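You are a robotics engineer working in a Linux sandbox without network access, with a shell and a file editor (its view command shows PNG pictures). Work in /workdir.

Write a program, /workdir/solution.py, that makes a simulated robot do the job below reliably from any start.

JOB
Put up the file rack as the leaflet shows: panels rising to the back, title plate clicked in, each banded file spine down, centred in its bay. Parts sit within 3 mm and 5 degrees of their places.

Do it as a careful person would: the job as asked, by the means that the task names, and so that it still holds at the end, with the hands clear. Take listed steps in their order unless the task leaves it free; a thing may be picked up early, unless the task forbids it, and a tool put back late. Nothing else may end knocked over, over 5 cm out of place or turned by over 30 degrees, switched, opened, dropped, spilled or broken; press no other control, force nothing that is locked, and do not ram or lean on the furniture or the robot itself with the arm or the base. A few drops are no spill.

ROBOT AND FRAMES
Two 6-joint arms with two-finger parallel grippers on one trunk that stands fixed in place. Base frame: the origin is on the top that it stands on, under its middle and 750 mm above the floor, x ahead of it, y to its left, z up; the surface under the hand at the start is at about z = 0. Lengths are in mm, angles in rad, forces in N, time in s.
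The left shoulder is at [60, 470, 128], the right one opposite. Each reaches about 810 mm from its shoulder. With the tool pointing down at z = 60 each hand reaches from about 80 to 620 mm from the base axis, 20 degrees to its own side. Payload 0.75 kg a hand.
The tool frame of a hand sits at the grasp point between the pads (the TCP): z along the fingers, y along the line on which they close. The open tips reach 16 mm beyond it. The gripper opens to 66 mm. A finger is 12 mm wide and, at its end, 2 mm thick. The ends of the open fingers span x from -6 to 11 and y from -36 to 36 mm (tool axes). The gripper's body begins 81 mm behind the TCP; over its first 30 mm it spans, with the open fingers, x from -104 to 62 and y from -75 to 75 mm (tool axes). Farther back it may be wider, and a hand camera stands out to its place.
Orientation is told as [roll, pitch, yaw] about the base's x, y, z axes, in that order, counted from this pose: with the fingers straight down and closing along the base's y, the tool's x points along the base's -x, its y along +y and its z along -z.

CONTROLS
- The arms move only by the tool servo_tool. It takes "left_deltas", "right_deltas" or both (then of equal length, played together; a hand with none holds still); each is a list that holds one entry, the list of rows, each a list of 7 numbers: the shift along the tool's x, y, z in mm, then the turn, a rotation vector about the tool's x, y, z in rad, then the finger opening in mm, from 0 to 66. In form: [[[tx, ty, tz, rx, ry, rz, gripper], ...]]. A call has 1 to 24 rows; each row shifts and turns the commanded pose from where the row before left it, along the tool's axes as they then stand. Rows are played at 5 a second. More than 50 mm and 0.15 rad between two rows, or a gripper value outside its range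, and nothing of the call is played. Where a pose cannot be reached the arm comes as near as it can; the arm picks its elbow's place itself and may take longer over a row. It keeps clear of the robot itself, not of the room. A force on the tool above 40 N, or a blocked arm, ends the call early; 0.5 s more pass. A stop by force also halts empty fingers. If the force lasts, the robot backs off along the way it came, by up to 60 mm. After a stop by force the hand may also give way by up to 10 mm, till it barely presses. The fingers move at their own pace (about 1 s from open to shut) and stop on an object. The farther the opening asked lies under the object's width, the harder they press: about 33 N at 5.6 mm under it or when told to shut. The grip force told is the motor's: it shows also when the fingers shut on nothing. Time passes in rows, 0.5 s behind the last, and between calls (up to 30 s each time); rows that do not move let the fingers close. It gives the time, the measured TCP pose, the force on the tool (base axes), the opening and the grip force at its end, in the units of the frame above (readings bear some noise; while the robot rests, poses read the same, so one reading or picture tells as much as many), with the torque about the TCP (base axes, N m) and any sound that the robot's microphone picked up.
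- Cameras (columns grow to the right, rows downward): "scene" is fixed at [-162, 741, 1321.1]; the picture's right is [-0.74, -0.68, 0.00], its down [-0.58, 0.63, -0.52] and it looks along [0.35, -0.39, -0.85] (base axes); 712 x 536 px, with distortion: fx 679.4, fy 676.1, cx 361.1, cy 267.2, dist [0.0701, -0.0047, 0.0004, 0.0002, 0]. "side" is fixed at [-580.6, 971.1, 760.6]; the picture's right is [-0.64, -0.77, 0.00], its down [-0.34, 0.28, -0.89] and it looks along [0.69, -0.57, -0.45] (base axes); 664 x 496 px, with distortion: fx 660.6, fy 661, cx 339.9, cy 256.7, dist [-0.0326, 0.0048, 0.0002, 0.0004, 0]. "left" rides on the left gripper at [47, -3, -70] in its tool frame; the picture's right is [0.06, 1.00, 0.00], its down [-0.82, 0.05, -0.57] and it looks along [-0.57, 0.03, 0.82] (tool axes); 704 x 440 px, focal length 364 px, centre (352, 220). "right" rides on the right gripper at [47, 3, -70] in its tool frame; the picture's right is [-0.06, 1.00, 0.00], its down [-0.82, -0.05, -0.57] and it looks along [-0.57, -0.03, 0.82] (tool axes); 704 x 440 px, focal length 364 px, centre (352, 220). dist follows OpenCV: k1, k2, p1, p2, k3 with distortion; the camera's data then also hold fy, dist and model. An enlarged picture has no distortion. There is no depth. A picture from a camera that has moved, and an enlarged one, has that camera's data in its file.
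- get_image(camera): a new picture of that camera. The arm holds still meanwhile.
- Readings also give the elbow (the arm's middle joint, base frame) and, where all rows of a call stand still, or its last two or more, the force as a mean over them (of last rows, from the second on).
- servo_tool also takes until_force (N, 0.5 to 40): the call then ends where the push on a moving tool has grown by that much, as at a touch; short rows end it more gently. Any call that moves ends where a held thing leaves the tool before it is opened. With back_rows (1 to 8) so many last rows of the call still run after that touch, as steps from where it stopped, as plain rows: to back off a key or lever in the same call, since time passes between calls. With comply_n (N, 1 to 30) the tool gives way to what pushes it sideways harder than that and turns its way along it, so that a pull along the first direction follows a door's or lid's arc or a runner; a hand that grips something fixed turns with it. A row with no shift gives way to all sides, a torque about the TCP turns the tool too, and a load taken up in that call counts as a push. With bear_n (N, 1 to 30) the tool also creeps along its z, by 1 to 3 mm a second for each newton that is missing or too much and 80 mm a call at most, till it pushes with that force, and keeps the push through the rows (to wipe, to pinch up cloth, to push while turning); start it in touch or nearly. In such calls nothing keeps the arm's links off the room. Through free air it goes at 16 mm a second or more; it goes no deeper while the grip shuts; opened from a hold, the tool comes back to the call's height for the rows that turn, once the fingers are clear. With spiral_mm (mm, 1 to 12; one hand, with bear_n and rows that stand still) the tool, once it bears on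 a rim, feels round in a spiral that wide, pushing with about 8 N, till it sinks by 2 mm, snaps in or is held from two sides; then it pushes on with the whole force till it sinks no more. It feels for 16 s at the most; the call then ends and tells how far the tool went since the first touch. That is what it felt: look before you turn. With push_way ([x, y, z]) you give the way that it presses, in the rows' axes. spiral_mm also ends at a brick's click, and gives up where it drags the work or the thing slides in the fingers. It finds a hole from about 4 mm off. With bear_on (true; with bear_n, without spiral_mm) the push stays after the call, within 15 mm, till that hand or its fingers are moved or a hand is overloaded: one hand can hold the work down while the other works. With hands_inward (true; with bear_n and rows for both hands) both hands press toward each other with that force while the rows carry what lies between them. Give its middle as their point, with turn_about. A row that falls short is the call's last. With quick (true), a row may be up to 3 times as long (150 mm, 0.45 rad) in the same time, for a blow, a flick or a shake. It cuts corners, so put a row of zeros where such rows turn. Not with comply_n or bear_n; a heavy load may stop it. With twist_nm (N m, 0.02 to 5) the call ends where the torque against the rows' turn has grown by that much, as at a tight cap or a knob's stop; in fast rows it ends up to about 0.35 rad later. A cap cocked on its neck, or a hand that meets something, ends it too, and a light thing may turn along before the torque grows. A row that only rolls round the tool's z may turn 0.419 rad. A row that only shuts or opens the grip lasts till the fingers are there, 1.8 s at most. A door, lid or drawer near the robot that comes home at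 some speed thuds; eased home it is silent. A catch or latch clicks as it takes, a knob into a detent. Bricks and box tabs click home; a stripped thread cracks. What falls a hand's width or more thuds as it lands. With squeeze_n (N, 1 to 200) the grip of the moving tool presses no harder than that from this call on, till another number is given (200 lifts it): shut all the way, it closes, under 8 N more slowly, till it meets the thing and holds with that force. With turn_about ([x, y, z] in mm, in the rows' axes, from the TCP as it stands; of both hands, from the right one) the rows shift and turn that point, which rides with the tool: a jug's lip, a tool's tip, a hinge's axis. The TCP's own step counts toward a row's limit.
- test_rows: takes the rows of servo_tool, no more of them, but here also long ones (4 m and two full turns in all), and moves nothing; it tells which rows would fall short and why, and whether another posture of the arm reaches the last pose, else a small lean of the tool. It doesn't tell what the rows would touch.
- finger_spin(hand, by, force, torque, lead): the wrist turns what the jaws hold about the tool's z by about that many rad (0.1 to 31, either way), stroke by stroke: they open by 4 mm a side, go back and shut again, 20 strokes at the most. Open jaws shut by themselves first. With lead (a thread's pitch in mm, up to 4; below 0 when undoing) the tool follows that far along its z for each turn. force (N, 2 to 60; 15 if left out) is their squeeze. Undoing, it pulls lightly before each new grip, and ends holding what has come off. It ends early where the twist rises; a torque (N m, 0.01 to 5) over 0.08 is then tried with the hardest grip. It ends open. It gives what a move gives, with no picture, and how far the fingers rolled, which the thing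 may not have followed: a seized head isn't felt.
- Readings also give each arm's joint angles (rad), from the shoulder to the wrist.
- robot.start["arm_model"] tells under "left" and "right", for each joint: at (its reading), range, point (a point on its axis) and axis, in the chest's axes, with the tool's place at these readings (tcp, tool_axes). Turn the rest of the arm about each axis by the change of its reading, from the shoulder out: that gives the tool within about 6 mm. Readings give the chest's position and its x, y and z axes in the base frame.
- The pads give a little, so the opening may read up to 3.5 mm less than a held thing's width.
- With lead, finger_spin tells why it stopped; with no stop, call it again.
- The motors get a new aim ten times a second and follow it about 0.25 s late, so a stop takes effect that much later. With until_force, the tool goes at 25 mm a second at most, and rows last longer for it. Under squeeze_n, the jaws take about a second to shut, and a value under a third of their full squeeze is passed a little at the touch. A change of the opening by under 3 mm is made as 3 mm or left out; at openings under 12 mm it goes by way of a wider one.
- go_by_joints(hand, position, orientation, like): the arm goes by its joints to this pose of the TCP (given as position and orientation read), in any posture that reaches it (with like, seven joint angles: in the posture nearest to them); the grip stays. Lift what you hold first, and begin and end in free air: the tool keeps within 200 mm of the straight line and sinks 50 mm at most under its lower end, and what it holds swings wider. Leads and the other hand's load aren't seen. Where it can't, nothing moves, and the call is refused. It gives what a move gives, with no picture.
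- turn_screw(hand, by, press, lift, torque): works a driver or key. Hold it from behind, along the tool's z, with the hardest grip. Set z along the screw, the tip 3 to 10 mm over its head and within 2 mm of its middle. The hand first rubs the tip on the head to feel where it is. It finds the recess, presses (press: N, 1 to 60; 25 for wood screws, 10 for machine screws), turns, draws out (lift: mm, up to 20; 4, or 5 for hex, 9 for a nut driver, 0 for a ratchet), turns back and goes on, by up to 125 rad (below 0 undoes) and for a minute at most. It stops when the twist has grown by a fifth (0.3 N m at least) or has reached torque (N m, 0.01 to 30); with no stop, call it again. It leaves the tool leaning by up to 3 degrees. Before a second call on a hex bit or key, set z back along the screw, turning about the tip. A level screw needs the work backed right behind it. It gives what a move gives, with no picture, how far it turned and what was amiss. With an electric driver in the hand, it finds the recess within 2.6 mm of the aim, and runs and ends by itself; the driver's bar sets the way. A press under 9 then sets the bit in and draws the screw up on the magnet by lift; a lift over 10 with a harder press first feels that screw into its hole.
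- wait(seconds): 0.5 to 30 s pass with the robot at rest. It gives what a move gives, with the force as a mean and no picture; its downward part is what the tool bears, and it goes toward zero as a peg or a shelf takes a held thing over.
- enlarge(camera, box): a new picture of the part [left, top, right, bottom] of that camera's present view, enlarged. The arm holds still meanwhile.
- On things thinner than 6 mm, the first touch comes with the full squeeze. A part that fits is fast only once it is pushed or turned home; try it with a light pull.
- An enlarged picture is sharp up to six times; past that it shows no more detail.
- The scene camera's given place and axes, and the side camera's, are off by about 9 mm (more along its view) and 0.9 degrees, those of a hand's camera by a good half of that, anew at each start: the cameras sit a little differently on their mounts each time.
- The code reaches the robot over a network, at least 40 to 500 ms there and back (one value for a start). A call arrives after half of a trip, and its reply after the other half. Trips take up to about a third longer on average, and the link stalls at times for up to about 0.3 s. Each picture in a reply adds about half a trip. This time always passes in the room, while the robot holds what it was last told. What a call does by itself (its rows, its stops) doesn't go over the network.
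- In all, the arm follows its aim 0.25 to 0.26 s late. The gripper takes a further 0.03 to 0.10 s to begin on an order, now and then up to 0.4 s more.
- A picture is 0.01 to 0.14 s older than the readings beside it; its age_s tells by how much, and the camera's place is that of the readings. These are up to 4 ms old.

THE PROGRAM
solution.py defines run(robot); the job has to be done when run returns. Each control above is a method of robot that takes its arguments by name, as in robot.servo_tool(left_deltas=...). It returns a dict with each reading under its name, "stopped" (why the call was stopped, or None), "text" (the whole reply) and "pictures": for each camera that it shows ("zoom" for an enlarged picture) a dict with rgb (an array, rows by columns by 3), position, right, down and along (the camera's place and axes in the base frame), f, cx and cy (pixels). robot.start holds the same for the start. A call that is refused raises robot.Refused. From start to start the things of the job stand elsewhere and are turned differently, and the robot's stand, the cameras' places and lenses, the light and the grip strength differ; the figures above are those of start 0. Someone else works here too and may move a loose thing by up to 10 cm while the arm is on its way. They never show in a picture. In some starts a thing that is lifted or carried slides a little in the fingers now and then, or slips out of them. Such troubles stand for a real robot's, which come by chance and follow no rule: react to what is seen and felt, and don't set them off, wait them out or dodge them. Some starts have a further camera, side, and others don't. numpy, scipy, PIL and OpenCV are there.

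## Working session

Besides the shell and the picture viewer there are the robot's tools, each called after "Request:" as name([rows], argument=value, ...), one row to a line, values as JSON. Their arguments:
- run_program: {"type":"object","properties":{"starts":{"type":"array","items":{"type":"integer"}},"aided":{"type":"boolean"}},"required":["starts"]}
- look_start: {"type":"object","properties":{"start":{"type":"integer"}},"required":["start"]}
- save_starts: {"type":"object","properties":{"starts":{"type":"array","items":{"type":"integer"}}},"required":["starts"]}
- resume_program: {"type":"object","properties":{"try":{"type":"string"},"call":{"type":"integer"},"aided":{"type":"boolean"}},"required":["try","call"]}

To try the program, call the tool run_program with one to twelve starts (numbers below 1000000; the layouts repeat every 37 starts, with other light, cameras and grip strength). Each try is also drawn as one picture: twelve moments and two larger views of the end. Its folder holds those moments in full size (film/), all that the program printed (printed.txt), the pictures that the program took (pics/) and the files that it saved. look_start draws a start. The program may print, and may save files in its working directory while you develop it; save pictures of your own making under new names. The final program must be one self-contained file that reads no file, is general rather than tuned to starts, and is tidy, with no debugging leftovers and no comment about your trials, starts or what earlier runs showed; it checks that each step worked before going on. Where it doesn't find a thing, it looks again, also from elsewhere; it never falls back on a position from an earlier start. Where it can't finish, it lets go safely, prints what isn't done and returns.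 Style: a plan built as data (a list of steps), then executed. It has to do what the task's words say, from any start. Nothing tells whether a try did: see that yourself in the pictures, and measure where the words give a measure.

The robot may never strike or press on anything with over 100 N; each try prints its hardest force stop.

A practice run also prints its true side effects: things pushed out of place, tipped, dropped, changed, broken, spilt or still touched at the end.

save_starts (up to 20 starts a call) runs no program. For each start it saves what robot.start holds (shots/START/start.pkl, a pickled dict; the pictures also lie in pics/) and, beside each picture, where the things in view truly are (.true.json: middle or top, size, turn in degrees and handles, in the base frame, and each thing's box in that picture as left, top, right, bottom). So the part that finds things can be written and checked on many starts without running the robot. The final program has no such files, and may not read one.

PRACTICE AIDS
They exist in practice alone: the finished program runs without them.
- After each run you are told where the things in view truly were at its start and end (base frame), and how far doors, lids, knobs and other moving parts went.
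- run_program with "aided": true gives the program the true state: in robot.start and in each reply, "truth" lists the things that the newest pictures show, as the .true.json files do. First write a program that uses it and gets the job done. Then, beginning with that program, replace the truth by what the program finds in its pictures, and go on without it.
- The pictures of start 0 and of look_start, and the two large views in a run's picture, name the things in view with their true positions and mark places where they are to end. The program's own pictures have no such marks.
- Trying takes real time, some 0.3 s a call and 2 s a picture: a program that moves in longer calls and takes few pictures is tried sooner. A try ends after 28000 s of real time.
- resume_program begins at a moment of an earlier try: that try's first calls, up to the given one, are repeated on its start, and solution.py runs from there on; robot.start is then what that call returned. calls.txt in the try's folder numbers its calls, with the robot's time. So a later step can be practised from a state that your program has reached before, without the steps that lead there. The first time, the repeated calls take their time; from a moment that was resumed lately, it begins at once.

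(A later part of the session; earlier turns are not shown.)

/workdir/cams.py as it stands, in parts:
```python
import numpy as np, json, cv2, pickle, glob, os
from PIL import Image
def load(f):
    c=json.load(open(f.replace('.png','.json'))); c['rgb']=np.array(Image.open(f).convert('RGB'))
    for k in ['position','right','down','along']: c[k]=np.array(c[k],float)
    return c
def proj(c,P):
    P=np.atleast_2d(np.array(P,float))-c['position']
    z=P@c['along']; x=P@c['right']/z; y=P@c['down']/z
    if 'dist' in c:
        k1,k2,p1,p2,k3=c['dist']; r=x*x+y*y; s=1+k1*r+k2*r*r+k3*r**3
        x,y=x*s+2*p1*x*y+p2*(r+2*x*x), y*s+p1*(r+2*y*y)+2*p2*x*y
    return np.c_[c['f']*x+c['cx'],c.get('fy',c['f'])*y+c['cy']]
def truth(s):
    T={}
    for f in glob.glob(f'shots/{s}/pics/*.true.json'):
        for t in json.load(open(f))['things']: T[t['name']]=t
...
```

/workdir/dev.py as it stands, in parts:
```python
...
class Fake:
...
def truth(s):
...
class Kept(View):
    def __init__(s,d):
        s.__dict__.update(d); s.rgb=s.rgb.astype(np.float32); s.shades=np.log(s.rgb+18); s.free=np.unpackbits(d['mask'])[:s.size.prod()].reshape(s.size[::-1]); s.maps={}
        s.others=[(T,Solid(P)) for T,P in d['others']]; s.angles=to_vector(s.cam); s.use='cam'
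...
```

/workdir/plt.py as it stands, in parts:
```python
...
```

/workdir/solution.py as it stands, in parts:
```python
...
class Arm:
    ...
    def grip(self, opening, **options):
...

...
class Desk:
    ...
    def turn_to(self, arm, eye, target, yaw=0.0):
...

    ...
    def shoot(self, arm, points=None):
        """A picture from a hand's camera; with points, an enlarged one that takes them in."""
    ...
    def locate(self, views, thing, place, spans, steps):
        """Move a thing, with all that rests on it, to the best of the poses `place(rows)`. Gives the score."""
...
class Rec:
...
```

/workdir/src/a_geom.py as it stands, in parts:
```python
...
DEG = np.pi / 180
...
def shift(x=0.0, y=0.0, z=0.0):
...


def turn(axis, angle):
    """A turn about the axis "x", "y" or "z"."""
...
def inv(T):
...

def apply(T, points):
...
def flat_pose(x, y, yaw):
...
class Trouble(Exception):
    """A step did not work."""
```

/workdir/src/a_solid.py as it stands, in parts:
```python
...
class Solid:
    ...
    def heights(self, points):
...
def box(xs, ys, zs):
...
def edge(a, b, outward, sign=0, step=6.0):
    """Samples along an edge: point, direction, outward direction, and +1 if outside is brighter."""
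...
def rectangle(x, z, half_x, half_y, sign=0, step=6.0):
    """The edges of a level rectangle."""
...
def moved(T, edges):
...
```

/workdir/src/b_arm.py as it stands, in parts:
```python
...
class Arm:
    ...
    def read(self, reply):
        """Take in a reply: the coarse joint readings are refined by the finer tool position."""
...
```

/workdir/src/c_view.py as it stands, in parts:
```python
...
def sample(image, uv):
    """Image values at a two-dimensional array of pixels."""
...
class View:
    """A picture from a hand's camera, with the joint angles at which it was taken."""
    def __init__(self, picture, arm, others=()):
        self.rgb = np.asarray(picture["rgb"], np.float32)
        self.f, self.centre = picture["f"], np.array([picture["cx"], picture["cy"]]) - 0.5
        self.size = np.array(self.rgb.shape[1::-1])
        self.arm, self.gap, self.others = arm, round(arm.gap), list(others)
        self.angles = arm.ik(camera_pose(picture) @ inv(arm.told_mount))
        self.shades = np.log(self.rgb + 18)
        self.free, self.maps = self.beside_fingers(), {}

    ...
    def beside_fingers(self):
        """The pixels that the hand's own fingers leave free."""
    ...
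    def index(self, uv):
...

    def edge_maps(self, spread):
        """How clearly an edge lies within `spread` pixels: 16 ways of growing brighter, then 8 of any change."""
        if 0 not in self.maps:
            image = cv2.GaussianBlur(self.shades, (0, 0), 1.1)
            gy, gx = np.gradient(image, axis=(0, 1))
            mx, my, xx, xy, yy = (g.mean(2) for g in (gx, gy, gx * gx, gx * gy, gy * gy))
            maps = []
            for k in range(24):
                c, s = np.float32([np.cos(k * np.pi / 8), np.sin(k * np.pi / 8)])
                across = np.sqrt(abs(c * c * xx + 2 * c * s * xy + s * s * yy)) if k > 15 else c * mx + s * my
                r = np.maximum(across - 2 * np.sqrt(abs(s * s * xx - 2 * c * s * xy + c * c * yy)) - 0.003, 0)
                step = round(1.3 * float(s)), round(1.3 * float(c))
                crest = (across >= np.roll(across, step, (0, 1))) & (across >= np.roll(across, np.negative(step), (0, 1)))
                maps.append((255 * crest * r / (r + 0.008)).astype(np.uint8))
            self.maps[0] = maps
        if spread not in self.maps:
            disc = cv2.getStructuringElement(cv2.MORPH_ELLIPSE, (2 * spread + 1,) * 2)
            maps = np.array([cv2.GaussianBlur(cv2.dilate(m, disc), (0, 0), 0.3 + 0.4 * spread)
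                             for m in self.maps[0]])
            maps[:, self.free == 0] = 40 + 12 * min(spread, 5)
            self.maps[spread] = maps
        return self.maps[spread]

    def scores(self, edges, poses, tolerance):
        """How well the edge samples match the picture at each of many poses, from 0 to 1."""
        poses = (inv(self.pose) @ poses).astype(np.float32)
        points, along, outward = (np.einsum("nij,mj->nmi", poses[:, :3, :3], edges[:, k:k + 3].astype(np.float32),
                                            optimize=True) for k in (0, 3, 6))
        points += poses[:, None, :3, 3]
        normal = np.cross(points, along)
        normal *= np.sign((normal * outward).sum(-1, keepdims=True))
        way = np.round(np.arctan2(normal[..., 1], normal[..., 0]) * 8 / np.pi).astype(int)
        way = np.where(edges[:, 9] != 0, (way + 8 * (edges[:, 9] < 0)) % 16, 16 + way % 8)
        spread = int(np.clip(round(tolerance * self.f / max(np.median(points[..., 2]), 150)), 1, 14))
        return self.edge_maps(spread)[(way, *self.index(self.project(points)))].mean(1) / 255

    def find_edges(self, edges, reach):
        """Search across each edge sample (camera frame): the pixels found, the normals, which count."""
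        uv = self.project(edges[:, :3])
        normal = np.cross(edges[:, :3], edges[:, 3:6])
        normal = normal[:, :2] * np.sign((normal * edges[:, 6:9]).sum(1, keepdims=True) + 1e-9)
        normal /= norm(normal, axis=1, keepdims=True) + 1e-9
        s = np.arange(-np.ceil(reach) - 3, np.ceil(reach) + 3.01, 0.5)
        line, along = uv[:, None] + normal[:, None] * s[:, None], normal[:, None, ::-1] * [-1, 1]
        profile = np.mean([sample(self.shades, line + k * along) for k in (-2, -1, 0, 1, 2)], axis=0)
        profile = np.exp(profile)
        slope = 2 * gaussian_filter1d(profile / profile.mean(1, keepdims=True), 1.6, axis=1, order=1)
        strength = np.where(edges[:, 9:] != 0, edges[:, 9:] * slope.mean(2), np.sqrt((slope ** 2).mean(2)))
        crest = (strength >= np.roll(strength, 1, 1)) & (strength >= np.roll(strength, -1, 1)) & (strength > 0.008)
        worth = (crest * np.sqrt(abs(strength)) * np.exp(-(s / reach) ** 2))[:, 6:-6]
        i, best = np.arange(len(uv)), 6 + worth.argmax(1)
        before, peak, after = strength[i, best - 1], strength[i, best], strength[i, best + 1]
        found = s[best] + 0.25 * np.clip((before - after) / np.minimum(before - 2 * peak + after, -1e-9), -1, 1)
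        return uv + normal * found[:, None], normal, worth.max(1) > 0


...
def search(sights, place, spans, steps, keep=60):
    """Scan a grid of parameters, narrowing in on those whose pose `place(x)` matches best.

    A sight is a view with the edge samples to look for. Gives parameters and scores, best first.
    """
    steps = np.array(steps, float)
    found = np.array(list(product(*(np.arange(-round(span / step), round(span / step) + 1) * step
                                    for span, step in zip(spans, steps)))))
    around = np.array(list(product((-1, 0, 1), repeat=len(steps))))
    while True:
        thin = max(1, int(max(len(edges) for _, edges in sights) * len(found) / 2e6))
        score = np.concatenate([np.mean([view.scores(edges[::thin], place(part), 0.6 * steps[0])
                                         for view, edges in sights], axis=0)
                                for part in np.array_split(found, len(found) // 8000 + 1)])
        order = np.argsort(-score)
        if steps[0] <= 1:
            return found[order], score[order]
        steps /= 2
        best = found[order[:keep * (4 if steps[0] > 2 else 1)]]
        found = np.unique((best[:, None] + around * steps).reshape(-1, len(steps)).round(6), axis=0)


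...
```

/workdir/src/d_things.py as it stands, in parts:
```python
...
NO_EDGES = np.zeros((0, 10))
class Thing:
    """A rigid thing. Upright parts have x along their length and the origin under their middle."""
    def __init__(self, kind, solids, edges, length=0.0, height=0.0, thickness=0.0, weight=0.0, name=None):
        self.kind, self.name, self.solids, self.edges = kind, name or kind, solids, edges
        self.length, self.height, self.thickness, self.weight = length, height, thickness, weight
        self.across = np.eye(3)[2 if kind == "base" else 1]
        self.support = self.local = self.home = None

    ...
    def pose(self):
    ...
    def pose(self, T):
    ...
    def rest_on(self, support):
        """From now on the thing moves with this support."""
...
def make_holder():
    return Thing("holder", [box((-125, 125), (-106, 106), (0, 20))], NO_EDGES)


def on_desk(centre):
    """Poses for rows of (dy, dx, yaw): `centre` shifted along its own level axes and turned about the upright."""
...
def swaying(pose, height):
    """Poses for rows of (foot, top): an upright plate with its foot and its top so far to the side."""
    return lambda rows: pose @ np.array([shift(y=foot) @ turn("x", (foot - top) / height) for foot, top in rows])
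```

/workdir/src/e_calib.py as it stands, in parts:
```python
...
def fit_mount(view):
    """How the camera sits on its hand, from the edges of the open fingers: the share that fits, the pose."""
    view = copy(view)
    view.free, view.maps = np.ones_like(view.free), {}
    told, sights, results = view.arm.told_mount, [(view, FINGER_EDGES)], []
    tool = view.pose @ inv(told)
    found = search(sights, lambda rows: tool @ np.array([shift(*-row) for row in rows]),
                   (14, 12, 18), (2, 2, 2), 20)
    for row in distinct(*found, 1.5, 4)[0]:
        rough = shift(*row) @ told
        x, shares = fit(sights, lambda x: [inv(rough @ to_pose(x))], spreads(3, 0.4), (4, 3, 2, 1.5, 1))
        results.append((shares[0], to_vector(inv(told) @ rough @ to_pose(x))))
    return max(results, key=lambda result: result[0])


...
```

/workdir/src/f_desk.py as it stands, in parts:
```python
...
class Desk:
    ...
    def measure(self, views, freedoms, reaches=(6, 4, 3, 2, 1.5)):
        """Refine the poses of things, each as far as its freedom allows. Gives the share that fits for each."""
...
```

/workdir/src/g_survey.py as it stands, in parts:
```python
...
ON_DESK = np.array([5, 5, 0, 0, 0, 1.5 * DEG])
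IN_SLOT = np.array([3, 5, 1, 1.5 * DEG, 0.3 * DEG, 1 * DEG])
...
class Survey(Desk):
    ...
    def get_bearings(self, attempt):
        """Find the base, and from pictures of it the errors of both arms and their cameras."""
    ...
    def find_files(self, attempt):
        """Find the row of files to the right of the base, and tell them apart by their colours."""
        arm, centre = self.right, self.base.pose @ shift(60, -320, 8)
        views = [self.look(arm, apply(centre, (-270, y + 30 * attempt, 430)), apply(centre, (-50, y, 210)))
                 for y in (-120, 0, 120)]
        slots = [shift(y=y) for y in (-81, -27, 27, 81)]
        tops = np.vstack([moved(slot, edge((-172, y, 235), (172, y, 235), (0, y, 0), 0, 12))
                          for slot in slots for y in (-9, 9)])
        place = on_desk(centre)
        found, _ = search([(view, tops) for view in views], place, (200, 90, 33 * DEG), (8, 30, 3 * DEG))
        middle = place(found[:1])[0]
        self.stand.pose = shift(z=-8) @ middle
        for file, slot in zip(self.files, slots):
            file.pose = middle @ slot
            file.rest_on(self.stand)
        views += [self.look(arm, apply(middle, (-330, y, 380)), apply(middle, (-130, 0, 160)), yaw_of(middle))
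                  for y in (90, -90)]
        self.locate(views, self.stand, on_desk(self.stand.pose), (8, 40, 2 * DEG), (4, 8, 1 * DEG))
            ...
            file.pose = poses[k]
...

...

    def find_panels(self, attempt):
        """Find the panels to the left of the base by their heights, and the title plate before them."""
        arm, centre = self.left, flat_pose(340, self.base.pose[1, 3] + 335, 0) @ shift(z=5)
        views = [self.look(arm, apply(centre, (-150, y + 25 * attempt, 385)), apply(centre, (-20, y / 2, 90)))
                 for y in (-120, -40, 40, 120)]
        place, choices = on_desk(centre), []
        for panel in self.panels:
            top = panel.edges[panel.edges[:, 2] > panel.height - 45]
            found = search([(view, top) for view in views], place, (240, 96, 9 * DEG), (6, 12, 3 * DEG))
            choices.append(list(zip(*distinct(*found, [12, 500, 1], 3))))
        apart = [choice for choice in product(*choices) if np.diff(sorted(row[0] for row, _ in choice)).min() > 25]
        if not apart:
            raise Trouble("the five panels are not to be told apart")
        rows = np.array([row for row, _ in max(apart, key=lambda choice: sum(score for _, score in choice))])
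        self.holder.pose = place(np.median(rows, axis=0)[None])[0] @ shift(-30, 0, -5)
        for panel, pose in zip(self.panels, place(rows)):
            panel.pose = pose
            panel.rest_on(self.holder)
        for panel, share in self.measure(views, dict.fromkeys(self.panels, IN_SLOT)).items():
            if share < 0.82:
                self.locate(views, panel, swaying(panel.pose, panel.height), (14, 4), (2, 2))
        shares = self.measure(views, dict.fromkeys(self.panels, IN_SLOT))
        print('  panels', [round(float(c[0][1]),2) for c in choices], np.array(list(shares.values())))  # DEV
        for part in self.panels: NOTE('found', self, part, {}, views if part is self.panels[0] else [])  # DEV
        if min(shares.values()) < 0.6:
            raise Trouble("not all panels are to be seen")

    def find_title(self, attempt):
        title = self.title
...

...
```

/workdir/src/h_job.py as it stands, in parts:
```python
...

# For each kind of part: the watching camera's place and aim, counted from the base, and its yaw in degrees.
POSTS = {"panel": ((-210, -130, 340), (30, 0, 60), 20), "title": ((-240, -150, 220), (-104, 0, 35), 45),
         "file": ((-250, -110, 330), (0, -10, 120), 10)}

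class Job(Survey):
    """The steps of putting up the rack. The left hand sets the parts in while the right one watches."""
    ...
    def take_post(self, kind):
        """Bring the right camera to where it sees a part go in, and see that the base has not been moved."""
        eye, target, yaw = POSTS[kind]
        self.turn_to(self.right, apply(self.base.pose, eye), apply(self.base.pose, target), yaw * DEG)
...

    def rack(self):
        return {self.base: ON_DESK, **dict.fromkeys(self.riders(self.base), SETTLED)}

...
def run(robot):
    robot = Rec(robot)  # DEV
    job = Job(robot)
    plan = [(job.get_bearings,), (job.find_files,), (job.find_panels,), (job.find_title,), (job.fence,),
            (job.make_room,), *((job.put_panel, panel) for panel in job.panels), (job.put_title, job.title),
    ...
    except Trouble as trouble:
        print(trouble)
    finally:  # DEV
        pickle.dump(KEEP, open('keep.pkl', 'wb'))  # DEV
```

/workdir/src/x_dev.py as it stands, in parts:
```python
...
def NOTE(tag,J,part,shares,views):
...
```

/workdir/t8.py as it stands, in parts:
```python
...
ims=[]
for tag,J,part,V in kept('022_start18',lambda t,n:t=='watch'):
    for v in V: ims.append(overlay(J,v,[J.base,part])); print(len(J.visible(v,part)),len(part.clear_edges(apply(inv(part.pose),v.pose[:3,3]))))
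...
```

View /workdir/m.png

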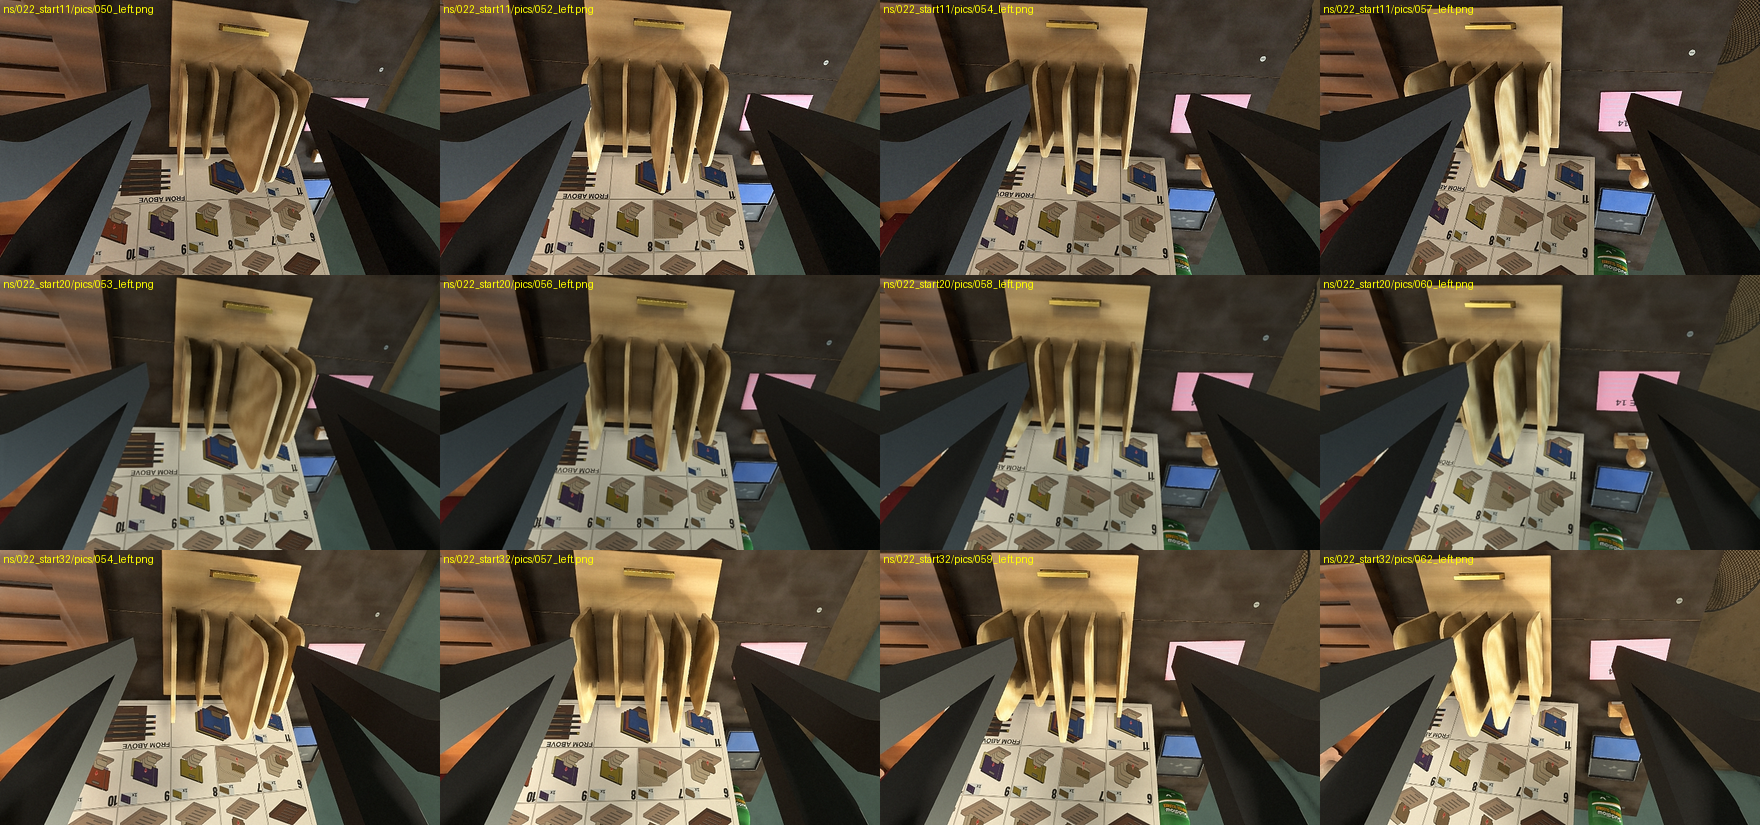

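```bash
cd /workdir && cat runs/022_start11/pics/050_left.json | head -c 600; echo; python - <<'EOF'
p='src/c_view.py'; s=open(p).read()
old=s[s.index('    def edge_maps(self, spread):'):s.index('    def scores(')]
new='''    @lru_cache(maxsize=5)
    def crests(self):
        """How clearly each pixel lies on an edge: 16 ways of growing brighter, then 8 of any change."""
        gy, gx = np.gradient(cv2.GaussianBlur(np.log(self.rgb + np.float32(18)), (0, 0), 1.1), axis=(0, 1))
        mx, my, xx, xy, yy = (g.mean(2) for g in (gx, gy, gx * gx, gx * gy, gy * gy))
        maps = []
        for k in range(24):
            c, s = np.float32([np.cos(k * np.pi / 8), np.sin(k * np.pi / 8)])
            across = np.sqrt(abs(c * c * xx + 2 * c * s * xy + s * s * yy)) if k > 15 else c * mx + s * my
            r = np.maximum(across - 2 * np.sqrt(abs(s * s * xx - 2 * c * s * xy + c * c * yy)) - 0.003, 0)
            step = np.array([round(1.3 * float(s)), round(1.3 * float(c))])
            crest = (across >= np.roll(across, step, (0, 1))) & (across >= np.roll(across, -step, (0, 1)))
            maps.append((255 * crest * r / (r + 0.008)).astype(np.uint8))
        return maps

    @lru_cache(maxsize=8)
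    def edge_maps(self, spread):
        """The same for an edge within `spread` pixels."""
        disc = cv2.getStructuringElement(cv2.MORPH_ELLIPSE, (2 * spread + 1,) * 2)
        maps = np.array([cv2.GaussianBlur(cv2.dilate(m, disc), (0, 0), 0.3 + 0.4 * spread) for m in self.crests()])
        maps[:, self.free == 0] = 40 + 12 * min(spread, 5)
        return maps

'''
s=s.replace(old,new)
s=s.replace('''        self.shades = np.log(self.rgb + 18)
        self.free, self.maps = self.beside_fingers(), {}''','''        self.free = self.beside_fingers()''')
s=s.replace('''        self.rgb = np.asarray(picture["rgb"], np.float32)''','''        self.rgb = np.asarray(picture["rgb"], np.uint8)''')
s=s.replace('''        profile = np.mean([sample(self.shades, line + k * along) for k in (-2, -1, 0, 1, 2)], axis=0)
        profile = np.exp(profile)
''','''        shades = self.rgb + np.float32(18)
        profile = np.mean([sample(shades, line + k * along) for k in (-2, -1, 0, 1, 2)], axis=0)
''')
s=s.replace('''        thin = max(1, int(max(len(edges) for _, edges in sights) * len(found) / 2e6))
''','''        samples = max(len(edges) for _, edges in sights) * len(found)
        thin = max(1, int(samples / 2e6))
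''').replace("np.array_split(found, len(found) // 8000 + 1)","np.array_split(found, samples // thin // 250000 + 1)")
open(p,'w').write(s)
p='src/e_calib.py'; s=open(p).read()
s=s.replace("    view.free, view.maps = np.ones_like(view.free), {}\n","    view.free = np.ones_like(view.free)\n")
open(p,'w').write(s)
p='src/d_things.py'; s=open(p).read()
s=s.replace('''    return Thing("holder", [box((-125, 125), (-106, 106), (0, 20))], NO_EDGES)''','''    return Thing("holder", [box((-120, 120), (-105, 105), (0, 20))], rectangle(0, 20, 120, 105, 0, 9))''')
open(p,'w').write(s)
p='src/g_survey.py'; s=open(p).read()
old=s[s.index('    def find_panels('):s.index('    def find_title(')]
new='''    def find_panels(self, attempt):
        """Find the holder to the left of the base, and tell the panels in it apart by their heights."""
        arm, holder, centre = self.left, self.holder, flat_pose(315, self.base.pose[1, 3] + 335, 0)
        views = [self.look(arm, apply(centre, (-125, y + 25 * attempt, 390)), apply(centre, (5, y / 2, 95)))
                 for y in (-120, -40, 40, 120)]
        slots = [shift(30, y, 5) for y in (-88, -44, 0, 44, 88)]
        ends = [moved(slot, edge((-75, y, 25), (-75, y, 65), (0, y, 0), 0, 8)) for slot in slots for y in (-3, 3)]
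        place = on_desk(centre)
        found, _ = search([(view, np.vstack([holder.edges, *ends])) for view in views], place,
                          (132, 108, 21 * DEG), (6, 12, 3 * DEG))
        holder.pose, matches = place(found[:1])[0], []
        for panel, slot in product(self.panels, slots):
            top, place = panel.edges[panel.edges[:, 2] > panel.height - 40], swaying(holder.pose @ slot, panel.height)
            found, score = search([(view, top) for view in views], place, (14, 0), (1, 1))
            matches.append((score[0], place(found[:1])[0]))
        order = max(permutations(range(5)), key=lambda order: sum(matches[5 * i + k][0] for i, k in enumerate(order)))
        for i, (panel, k) in enumerate(zip(self.panels, order)):
            panel.pose = matches[5 * i + k][1]
            panel.rest_on(holder)
        shares = self.measure(views, {holder: ON_DESK, **dict.fromkeys(self.panels, IN_SLOT / 2)})
        print('  panels', order, np.array([m[0] for m in matches]).reshape(5, 5).tolist(), np.array(list(shares.values())))  # DEV
        for part in self.panels: NOTE('found', self, part, {}, views if part is self.panels[0] else [])  # DEV
        if min(shares.values()) < 0.6:
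            raise Trouble("not all panels are to be seen")

'''
s=s.replace(old,new).replace("for view in views\n                            if abs(apply(inv(file.pose), view.pose[:3, 3])[1]) > 45] + [np.ones(3)]) + 3","for view in views\n                            if abs(apply(inv(file.pose), view.pose[:3, 3])[1]) > 45] + [np.ones(3)]) + 3.0")
open(p,'w').write(s)
p='src/d_things.py'; s=open(p).read()
s=s.replace('''    """Poses for rows of (foot, top): an upright plate with its foot and its top so far to the side."""
    return lambda rows: pose @ np.array([shift(y=foot) @ turn("x", (foot - top) / height) for foot, top in rows])''','''    """Poses for rows of (top, foot): an upright plate with its top and its foot so far to the side."""
    return lambda rows: pose @ np.array([shift(y=foot) @ turn("x", (foot - top) / height) for top, foot in rows])''')
s=s.replace('''self.across = np.eye(3)[2 if kind == "base" else 1]''','''self.across = np.eye(3)[1 if height else 2]''')
open(p,'w').write(s)
p='dev.py'; s=open(p).read()
s=s.replace("s.rgb=s.rgb.astype(np.float32); s.shades=np.log(s.rgb+18); ","")
s+='''
from PIL import Image
def pics(run):
    out=[]
    for f in sorted(glob.glob(f'/workdir/runs/{run}/pics/*.png')):
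        if '000_' in f: continue
        d=json.load(open(f[:-3]+'json')); d['rgb']=np.array(Image.open(f).convert('RGB')); d['side']='left' if 'left' in f[-12:] else 'right'; d['file']=f; out.append(d)
    return out
def replay(run):
    n=int(run.split('start')[1]); rb=Fake(n); rb.truth=truth(n); J=Job(rb); it=iter(pics(run))
    def look(arm,*a):
        d=next(it); assert d['side']==arm.side; return View(d,arm)
    J.look=look; J.rest=lambda a:0
    return J
'''
open(p,'w').write(s)
EOF
cat > t9.py <<'EOF'
from dev import *
import sys,resource
for s in sys.argv[1:]:
    J=replay('022_start'+s); t=time.process_time()
    try:
        J.get_bearings(0); J.find_files(0); J.find_panels(0)
    except Trouble as e: print(e)
    print('cpu',time.process_time()-t,'MB',resource.getrusage(0).ru_maxrss//1000)
EOF
(python t9.py 11 20 32 3 > o0.txt 2>&1 &) ; python t9.py 5 18 26 2>&1 | grep -v 'found [ypob]' | sed 's/\(\.[0-9][0-9]\)[0-9]*/\1/g'; sleep 25; grep -v 'found [ypob]' o0.txt | sed 's/\(\.[0-9][0-9]\)[0-9]*/\1/g'
```

```text
{"position": [186.8, 226.5, 388.7], "right": [-0.1646, 0.9717, 0.1699], "down": [0.849, 0.0519, 0.5259], "along": [0.5021, 0.2307, -0.8335], "f": 363.9, "cx": 352.0, "cy": 220.0, "age_s": 0.034}
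  cal [0.99 0.91 0.99 0.99 0.98 0.98 0.98 0.98 0.99 0.97] [-0.87  0.06 -0.31  0.72 -1.69 -2.5 ] [-0.19  0.14 -0.19 -1.49  1.18 -0.53]
  cal base err [ 3.4 -2.9]
  files (2, 0, 3, 1) [0.03 0.18 0.02 0.1 ] [0.   0.85 0.79 0.83 0.8 ]
  panels (2, 3, 0, 4, 1) [[0.23, 0.22, 0.57, 0.31, 0.22], [0.31, 0.23, 0.25, 0.60, 0.27], [0.48, 0.23, 0.29, 0.35, 0.33], [0.33, 0.30, 0.28, 0.38, 0.53], [0.28, 0.62, 0.29, 0.31, 0.37]] [0.9  0.88 0.93 0.94 0.89 0.94]
  found 170 mm err [3.7 0.4 0. ] t4
  found 150 mm err [3.9 0.8 0.4] t0
  found 130 mm err [3.  0.9 0.3] t0
  found 110 mm err [4.5 0.8 0.3] t0
  found 90 mm  err [3.4 0.8 0.2] t0
cpu 27.57 MB 302
  cal [0.96 0.96 0.99 0.99 0.96 0.95 0.89 0.98 1.   0.99] [0.29 0.05 0.06 0.38 0.9  1.54] [-0.66 -0.4   0.09  3.31 -0.73  5.38]
  cal base err [0.6 2.7]
  files (2, 0, 3, 1) [0.02 0.12 0.01 0.06] [0.   0.77 0.71 0.76 0.68]
  panels (2, 3, 0, 4, 1) [[0.26, 0.20, 0.56, 0.29, 0.22], [0.29, 0.24, 0.31, 0.54, 0.26], [0.44, 0.26, 0.30, 0.33, 0.32], [0.34, 0.33, 0.30, 0.36, 0.49], [0.31, 0.56, 0.28, 0.29, 0.39]] [0.93 0.97 0.95 0.98 0.92 0.98]
  found 170 mm err [-1.6 -0.7 -0. ] t4
  found 150 mm err [-1.8 -0.2  0.1] t0
  found 130 mm err [-1.3 -0.5  0.2] t0
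  found 110 mm err [-2.  -0.1 -0. ] t0
  found 90 mm  err [-1.4 -0.4  0.1] t0
cpu 26.33 MB 313
  cal [1.   0.93 0.98 0.97 0.94 0.97 0.97 0.99 0.99 0.98] [ 0.4  -0.18 -0.05 -2.19 -0.21 -2.14] [-0.16 -0.27  0.38 -0.61  1.04 -0.51]
  cal base err [-1. -3.]
  files (2, 0, 3, 1) [0.03 0.14 0.01 0.05] [0.   0.79 0.83 0.87 0.83]
  panels (2, 3, 0, 4, 1) [[0.24, 0.20, 0.50, 0.30, 0.23], [0.31, 0.25, 0.26, 0.49, 0.26], [0.42, 0.25, 0.30, 0.34, 0.31], [0.33, 0.28, 0.29, 0.36, 0.43], [0.31, 0.58, 0.27, 0.31, 0.34]] [0.89 0.89 0.92 0.93 0.89 0.94]
  found 170 mm err [ 0.8 -0.4 -0.2] t4
  found 150 mm err [ 0.9 -0.1  0.1] t0
  found 130 mm err [0.1 0.  0.2] t0
  found 110 mm err [ 1.5 -0.1 -0. ] t0
  found 90 mm  err [ 0.5 -0.1  0.2] t0
cpu 32.17 MB 334
  cal [0.99 0.99 0.99 0.99 0.96 0.98 0.99 0.98 0.99 0.96] [ 0.13 -0.09  0.15  0.22  0.15  1.85] [-0.08 -0.56  0.4   0.48 -0.55 -4.04]
  cal base err [-0.   1.2]
  files (2, 0, 3, 1) [0.1  0.06 0.01 0.14] [0.   0.78 0.8  0.85 0.86]
  panels (2, 3, 0, 4, 1) [[0.27, 0.21, 0.61, 0.34, 0.23], [0.30, 0.26, 0.31, 0.65, 0.31], [0.41, 0.24, 0.34, 0.40, 0.36], [0.35, 0.33, 0.31, 0.39, 0.62], [0.32, 0.54, 0.31, 0.36, 0.46]] [0.9  0.97 0.93 0.98 0.93 0.98]
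  found 170 mm err [-0.9  0.  -0.1] t4
  found 150 mm err [-1.1  0.5  0.2] t0
  found 130 mm err [-0.7  0.2  0.1] t0
  found 110 mm err [-1.1  0.7  0. ] t0
  found 90 mm  err [-0.7  0.3  0.2] t0
cpu 26.53 MB 299
  cal [0.97 0.96 0.96 0.98 0.97 0.98 0.99 0.94 0.98 0.98] [ 0.66  0.13 -0.5  -1.3  -0.38 -0.75] [-0.98 -0.03 -0.2   2.69 -0.58 -2.48]
  cal base err [5.3 0.4]
  files (2, 0, 3, 1) [0.01 0.04 0.01 0.09] [0.   0.81 0.82 0.79 0.91]
  panels (2, 3, 0, 4, 1) [[0.28, 0.20, 0.46, 0.32, 0.19], [0.28, 0.26, 0.28, 0.48, 0.26], [0.37, 0.25, 0.33, 0.33, 0.33], [0.33, 0.29, 0.29, 0.32, 0.51], [0.30, 0.51, 0.26, 0.30, 0.39]] [0.91 0.93 0.94 0.89 0.88 0.96]
  found 170 mm err [-2.4 -1.2 -0.2] t4
  found 150 mm err [-2.5 -0.7  0. ] t0
  found 130 mm err [-2.6 -0.9  0.1] t0
  found 110 mm err [-2.5 -0.6  0.2] t0
  found 90 mm  err [-2.5 -0.8 -0. ] t0
cpu 26.77 MB 310
  cal [0.96 0.99 0.98 0.99 0.99 0.99 0.99 1.   0.98 0.98] [-1.03  0.17 -0.18  4.19  0.01 -0.34] [ 0.97  0.2  -0.16 -0.28 -2.68  0.17]
  cal base err [1.2 4.8]
  files (2, 0, 3, 1) [0.02 0.07 0.01 0.19] [0.   0.83 0.81 0.87 0.82]
  panels (2, 3, 0, 4, 1) [[0.29, 0.26, 0.61, 0.27, 0.19], [0.31, 0.30, 0.31, 0.61, 0.24], [0.40, 0.29, 0.37, 0.33, 0.36], [0.38, 0.31, 0.29, 0.36, 0.55], [0.37, 0.56, 0.29, 0.37, 0.39]] [0.95 0.96 0.94 0.96 0.93 0.97]
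  found 170 mm err [-0.4 -0.1 -0.2] t4
  found 150 mm err [-0.9  0.4  0. ] t0
  found 130 mm err [0.3 0.1 0.1] t0
  found 110 mm err [-1.3  0.4 -0.2] t0
  found 90 mm  err [0.  0.  0.1] t0
cpu 33.83 MB 323
  cal [0.99 0.95 0.98 0.96 0.9  0.97 0.94 0.95 0.97 0.99] [ 0.76  0.12 -0.62  0.26  0.53 -1.56] [-0.2   0.06 -0.31  0.85 -1.56  1.44]
  cal base err [5.6 2.9]
  files (2, 0, 3, 1) [0.01 0.13 0.03 0.14] [0.   0.72 0.66 0.73 0.74]
  panels (2, 3, 0, 4, 1) [[0.26, 0.20, 0.52, 0.36, 0.21], [0.29, 0.26, 0.30, 0.54, 0.26], [0.44, 0.25, 0.30, 0.42, 0.34], [0.33, 0.30, 0.30, 0.32, 0.51], [0.32, 0.60, 0.28, 0.32, 0.37]] [0.99 0.94 0.98 0.94 0.95 0.95]
  found 170 mm err [-6.6  0.9 -0. ] t4
  found 150 mm err [-7.   1.6 -0.1] t0
  found 130 mm err [-5.9  1.2  0.2] t0
  found 110 mm err [-7.2  1.6  0.1] t0
  found 90 mm  err [-6.1  1.3  0.1] t0
cpu 23.17 MB 337
```

```bash
cd /workdir && python - <<'EOF'
p='src/h_job.py'; s=open(p).read()
s=s.replace('''# For each kind of part: the watching camera's place and aim, counted from the base, and its yaw in degrees.
POSTS = {"panel": ((-210, -130, 340), (30, 0, 60), 20), "title": ((-240, -150, 220), (-104, 0, 35), 45),
         "file": ((-250, -110, 330), (0, -10, 120), 10)}''','''# For each kind of part: the watching camera's place and aim, counted from the base, its yaw in degrees,
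# and the opening at which its own fingers hide the least.
POSTS = {"panel": ((-210, -130, 340), (30, 0, 60), 20, 66), "title": ((-240, -150, 220), (-104, 0, 35), 45, 66),
         "file": ((-250, -110, 330), (0, -10, 120), 10, 0)}''')
old=s[s.index('        eye, target, yaw = POSTS[kind]'):s.index('    def rack(self):')]
new='''        eye, target, yaw, opening = POSTS[kind]
        self.turn_to(self.right, apply(self.base.pose, eye), apply(self.base.pose, target), yaw * DEG)
        if self.right.opening != opening:
            self.right.grip(opening)
        view, before = self.shoot(self.right), self.base.pose
        shares = self.measure([view], self.rack())
        NOTE('post', self, self.base, shares, [view] if shares[self.base] < 0.75 else [])  # DEV
        if shares[self.base] < 0.75:
            self.locate([view], self.base, on_desk(before), (112, 112, 32 * DEG), (8, 8, 4 * DEG))
            shares = self.measure([view], self.rack())
            NOTE('POST', self, self.base, shares, [view])  # DEV

'''
s=s.replace(old,new)
s=s.replace('''    robot = Rec(robot)  # DEV
''','''    robot = Rec(robot)  # DEV
    import sys; out = sys.stdout; sys.stdout = open('dev.txt', 'w', buffering=1)  # DEV
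''').replace('''        print(trouble)
    finally:  # DEV
''','''        print(trouble)
        print(trouble, file=out)  # DEV
    finally:  # DEV
        sys.stdout = out  # DEV
''')
open(p,'w').write(s)
EOF
cat src/[a-x]*.py > solution.py
```

```text
(no output)
```

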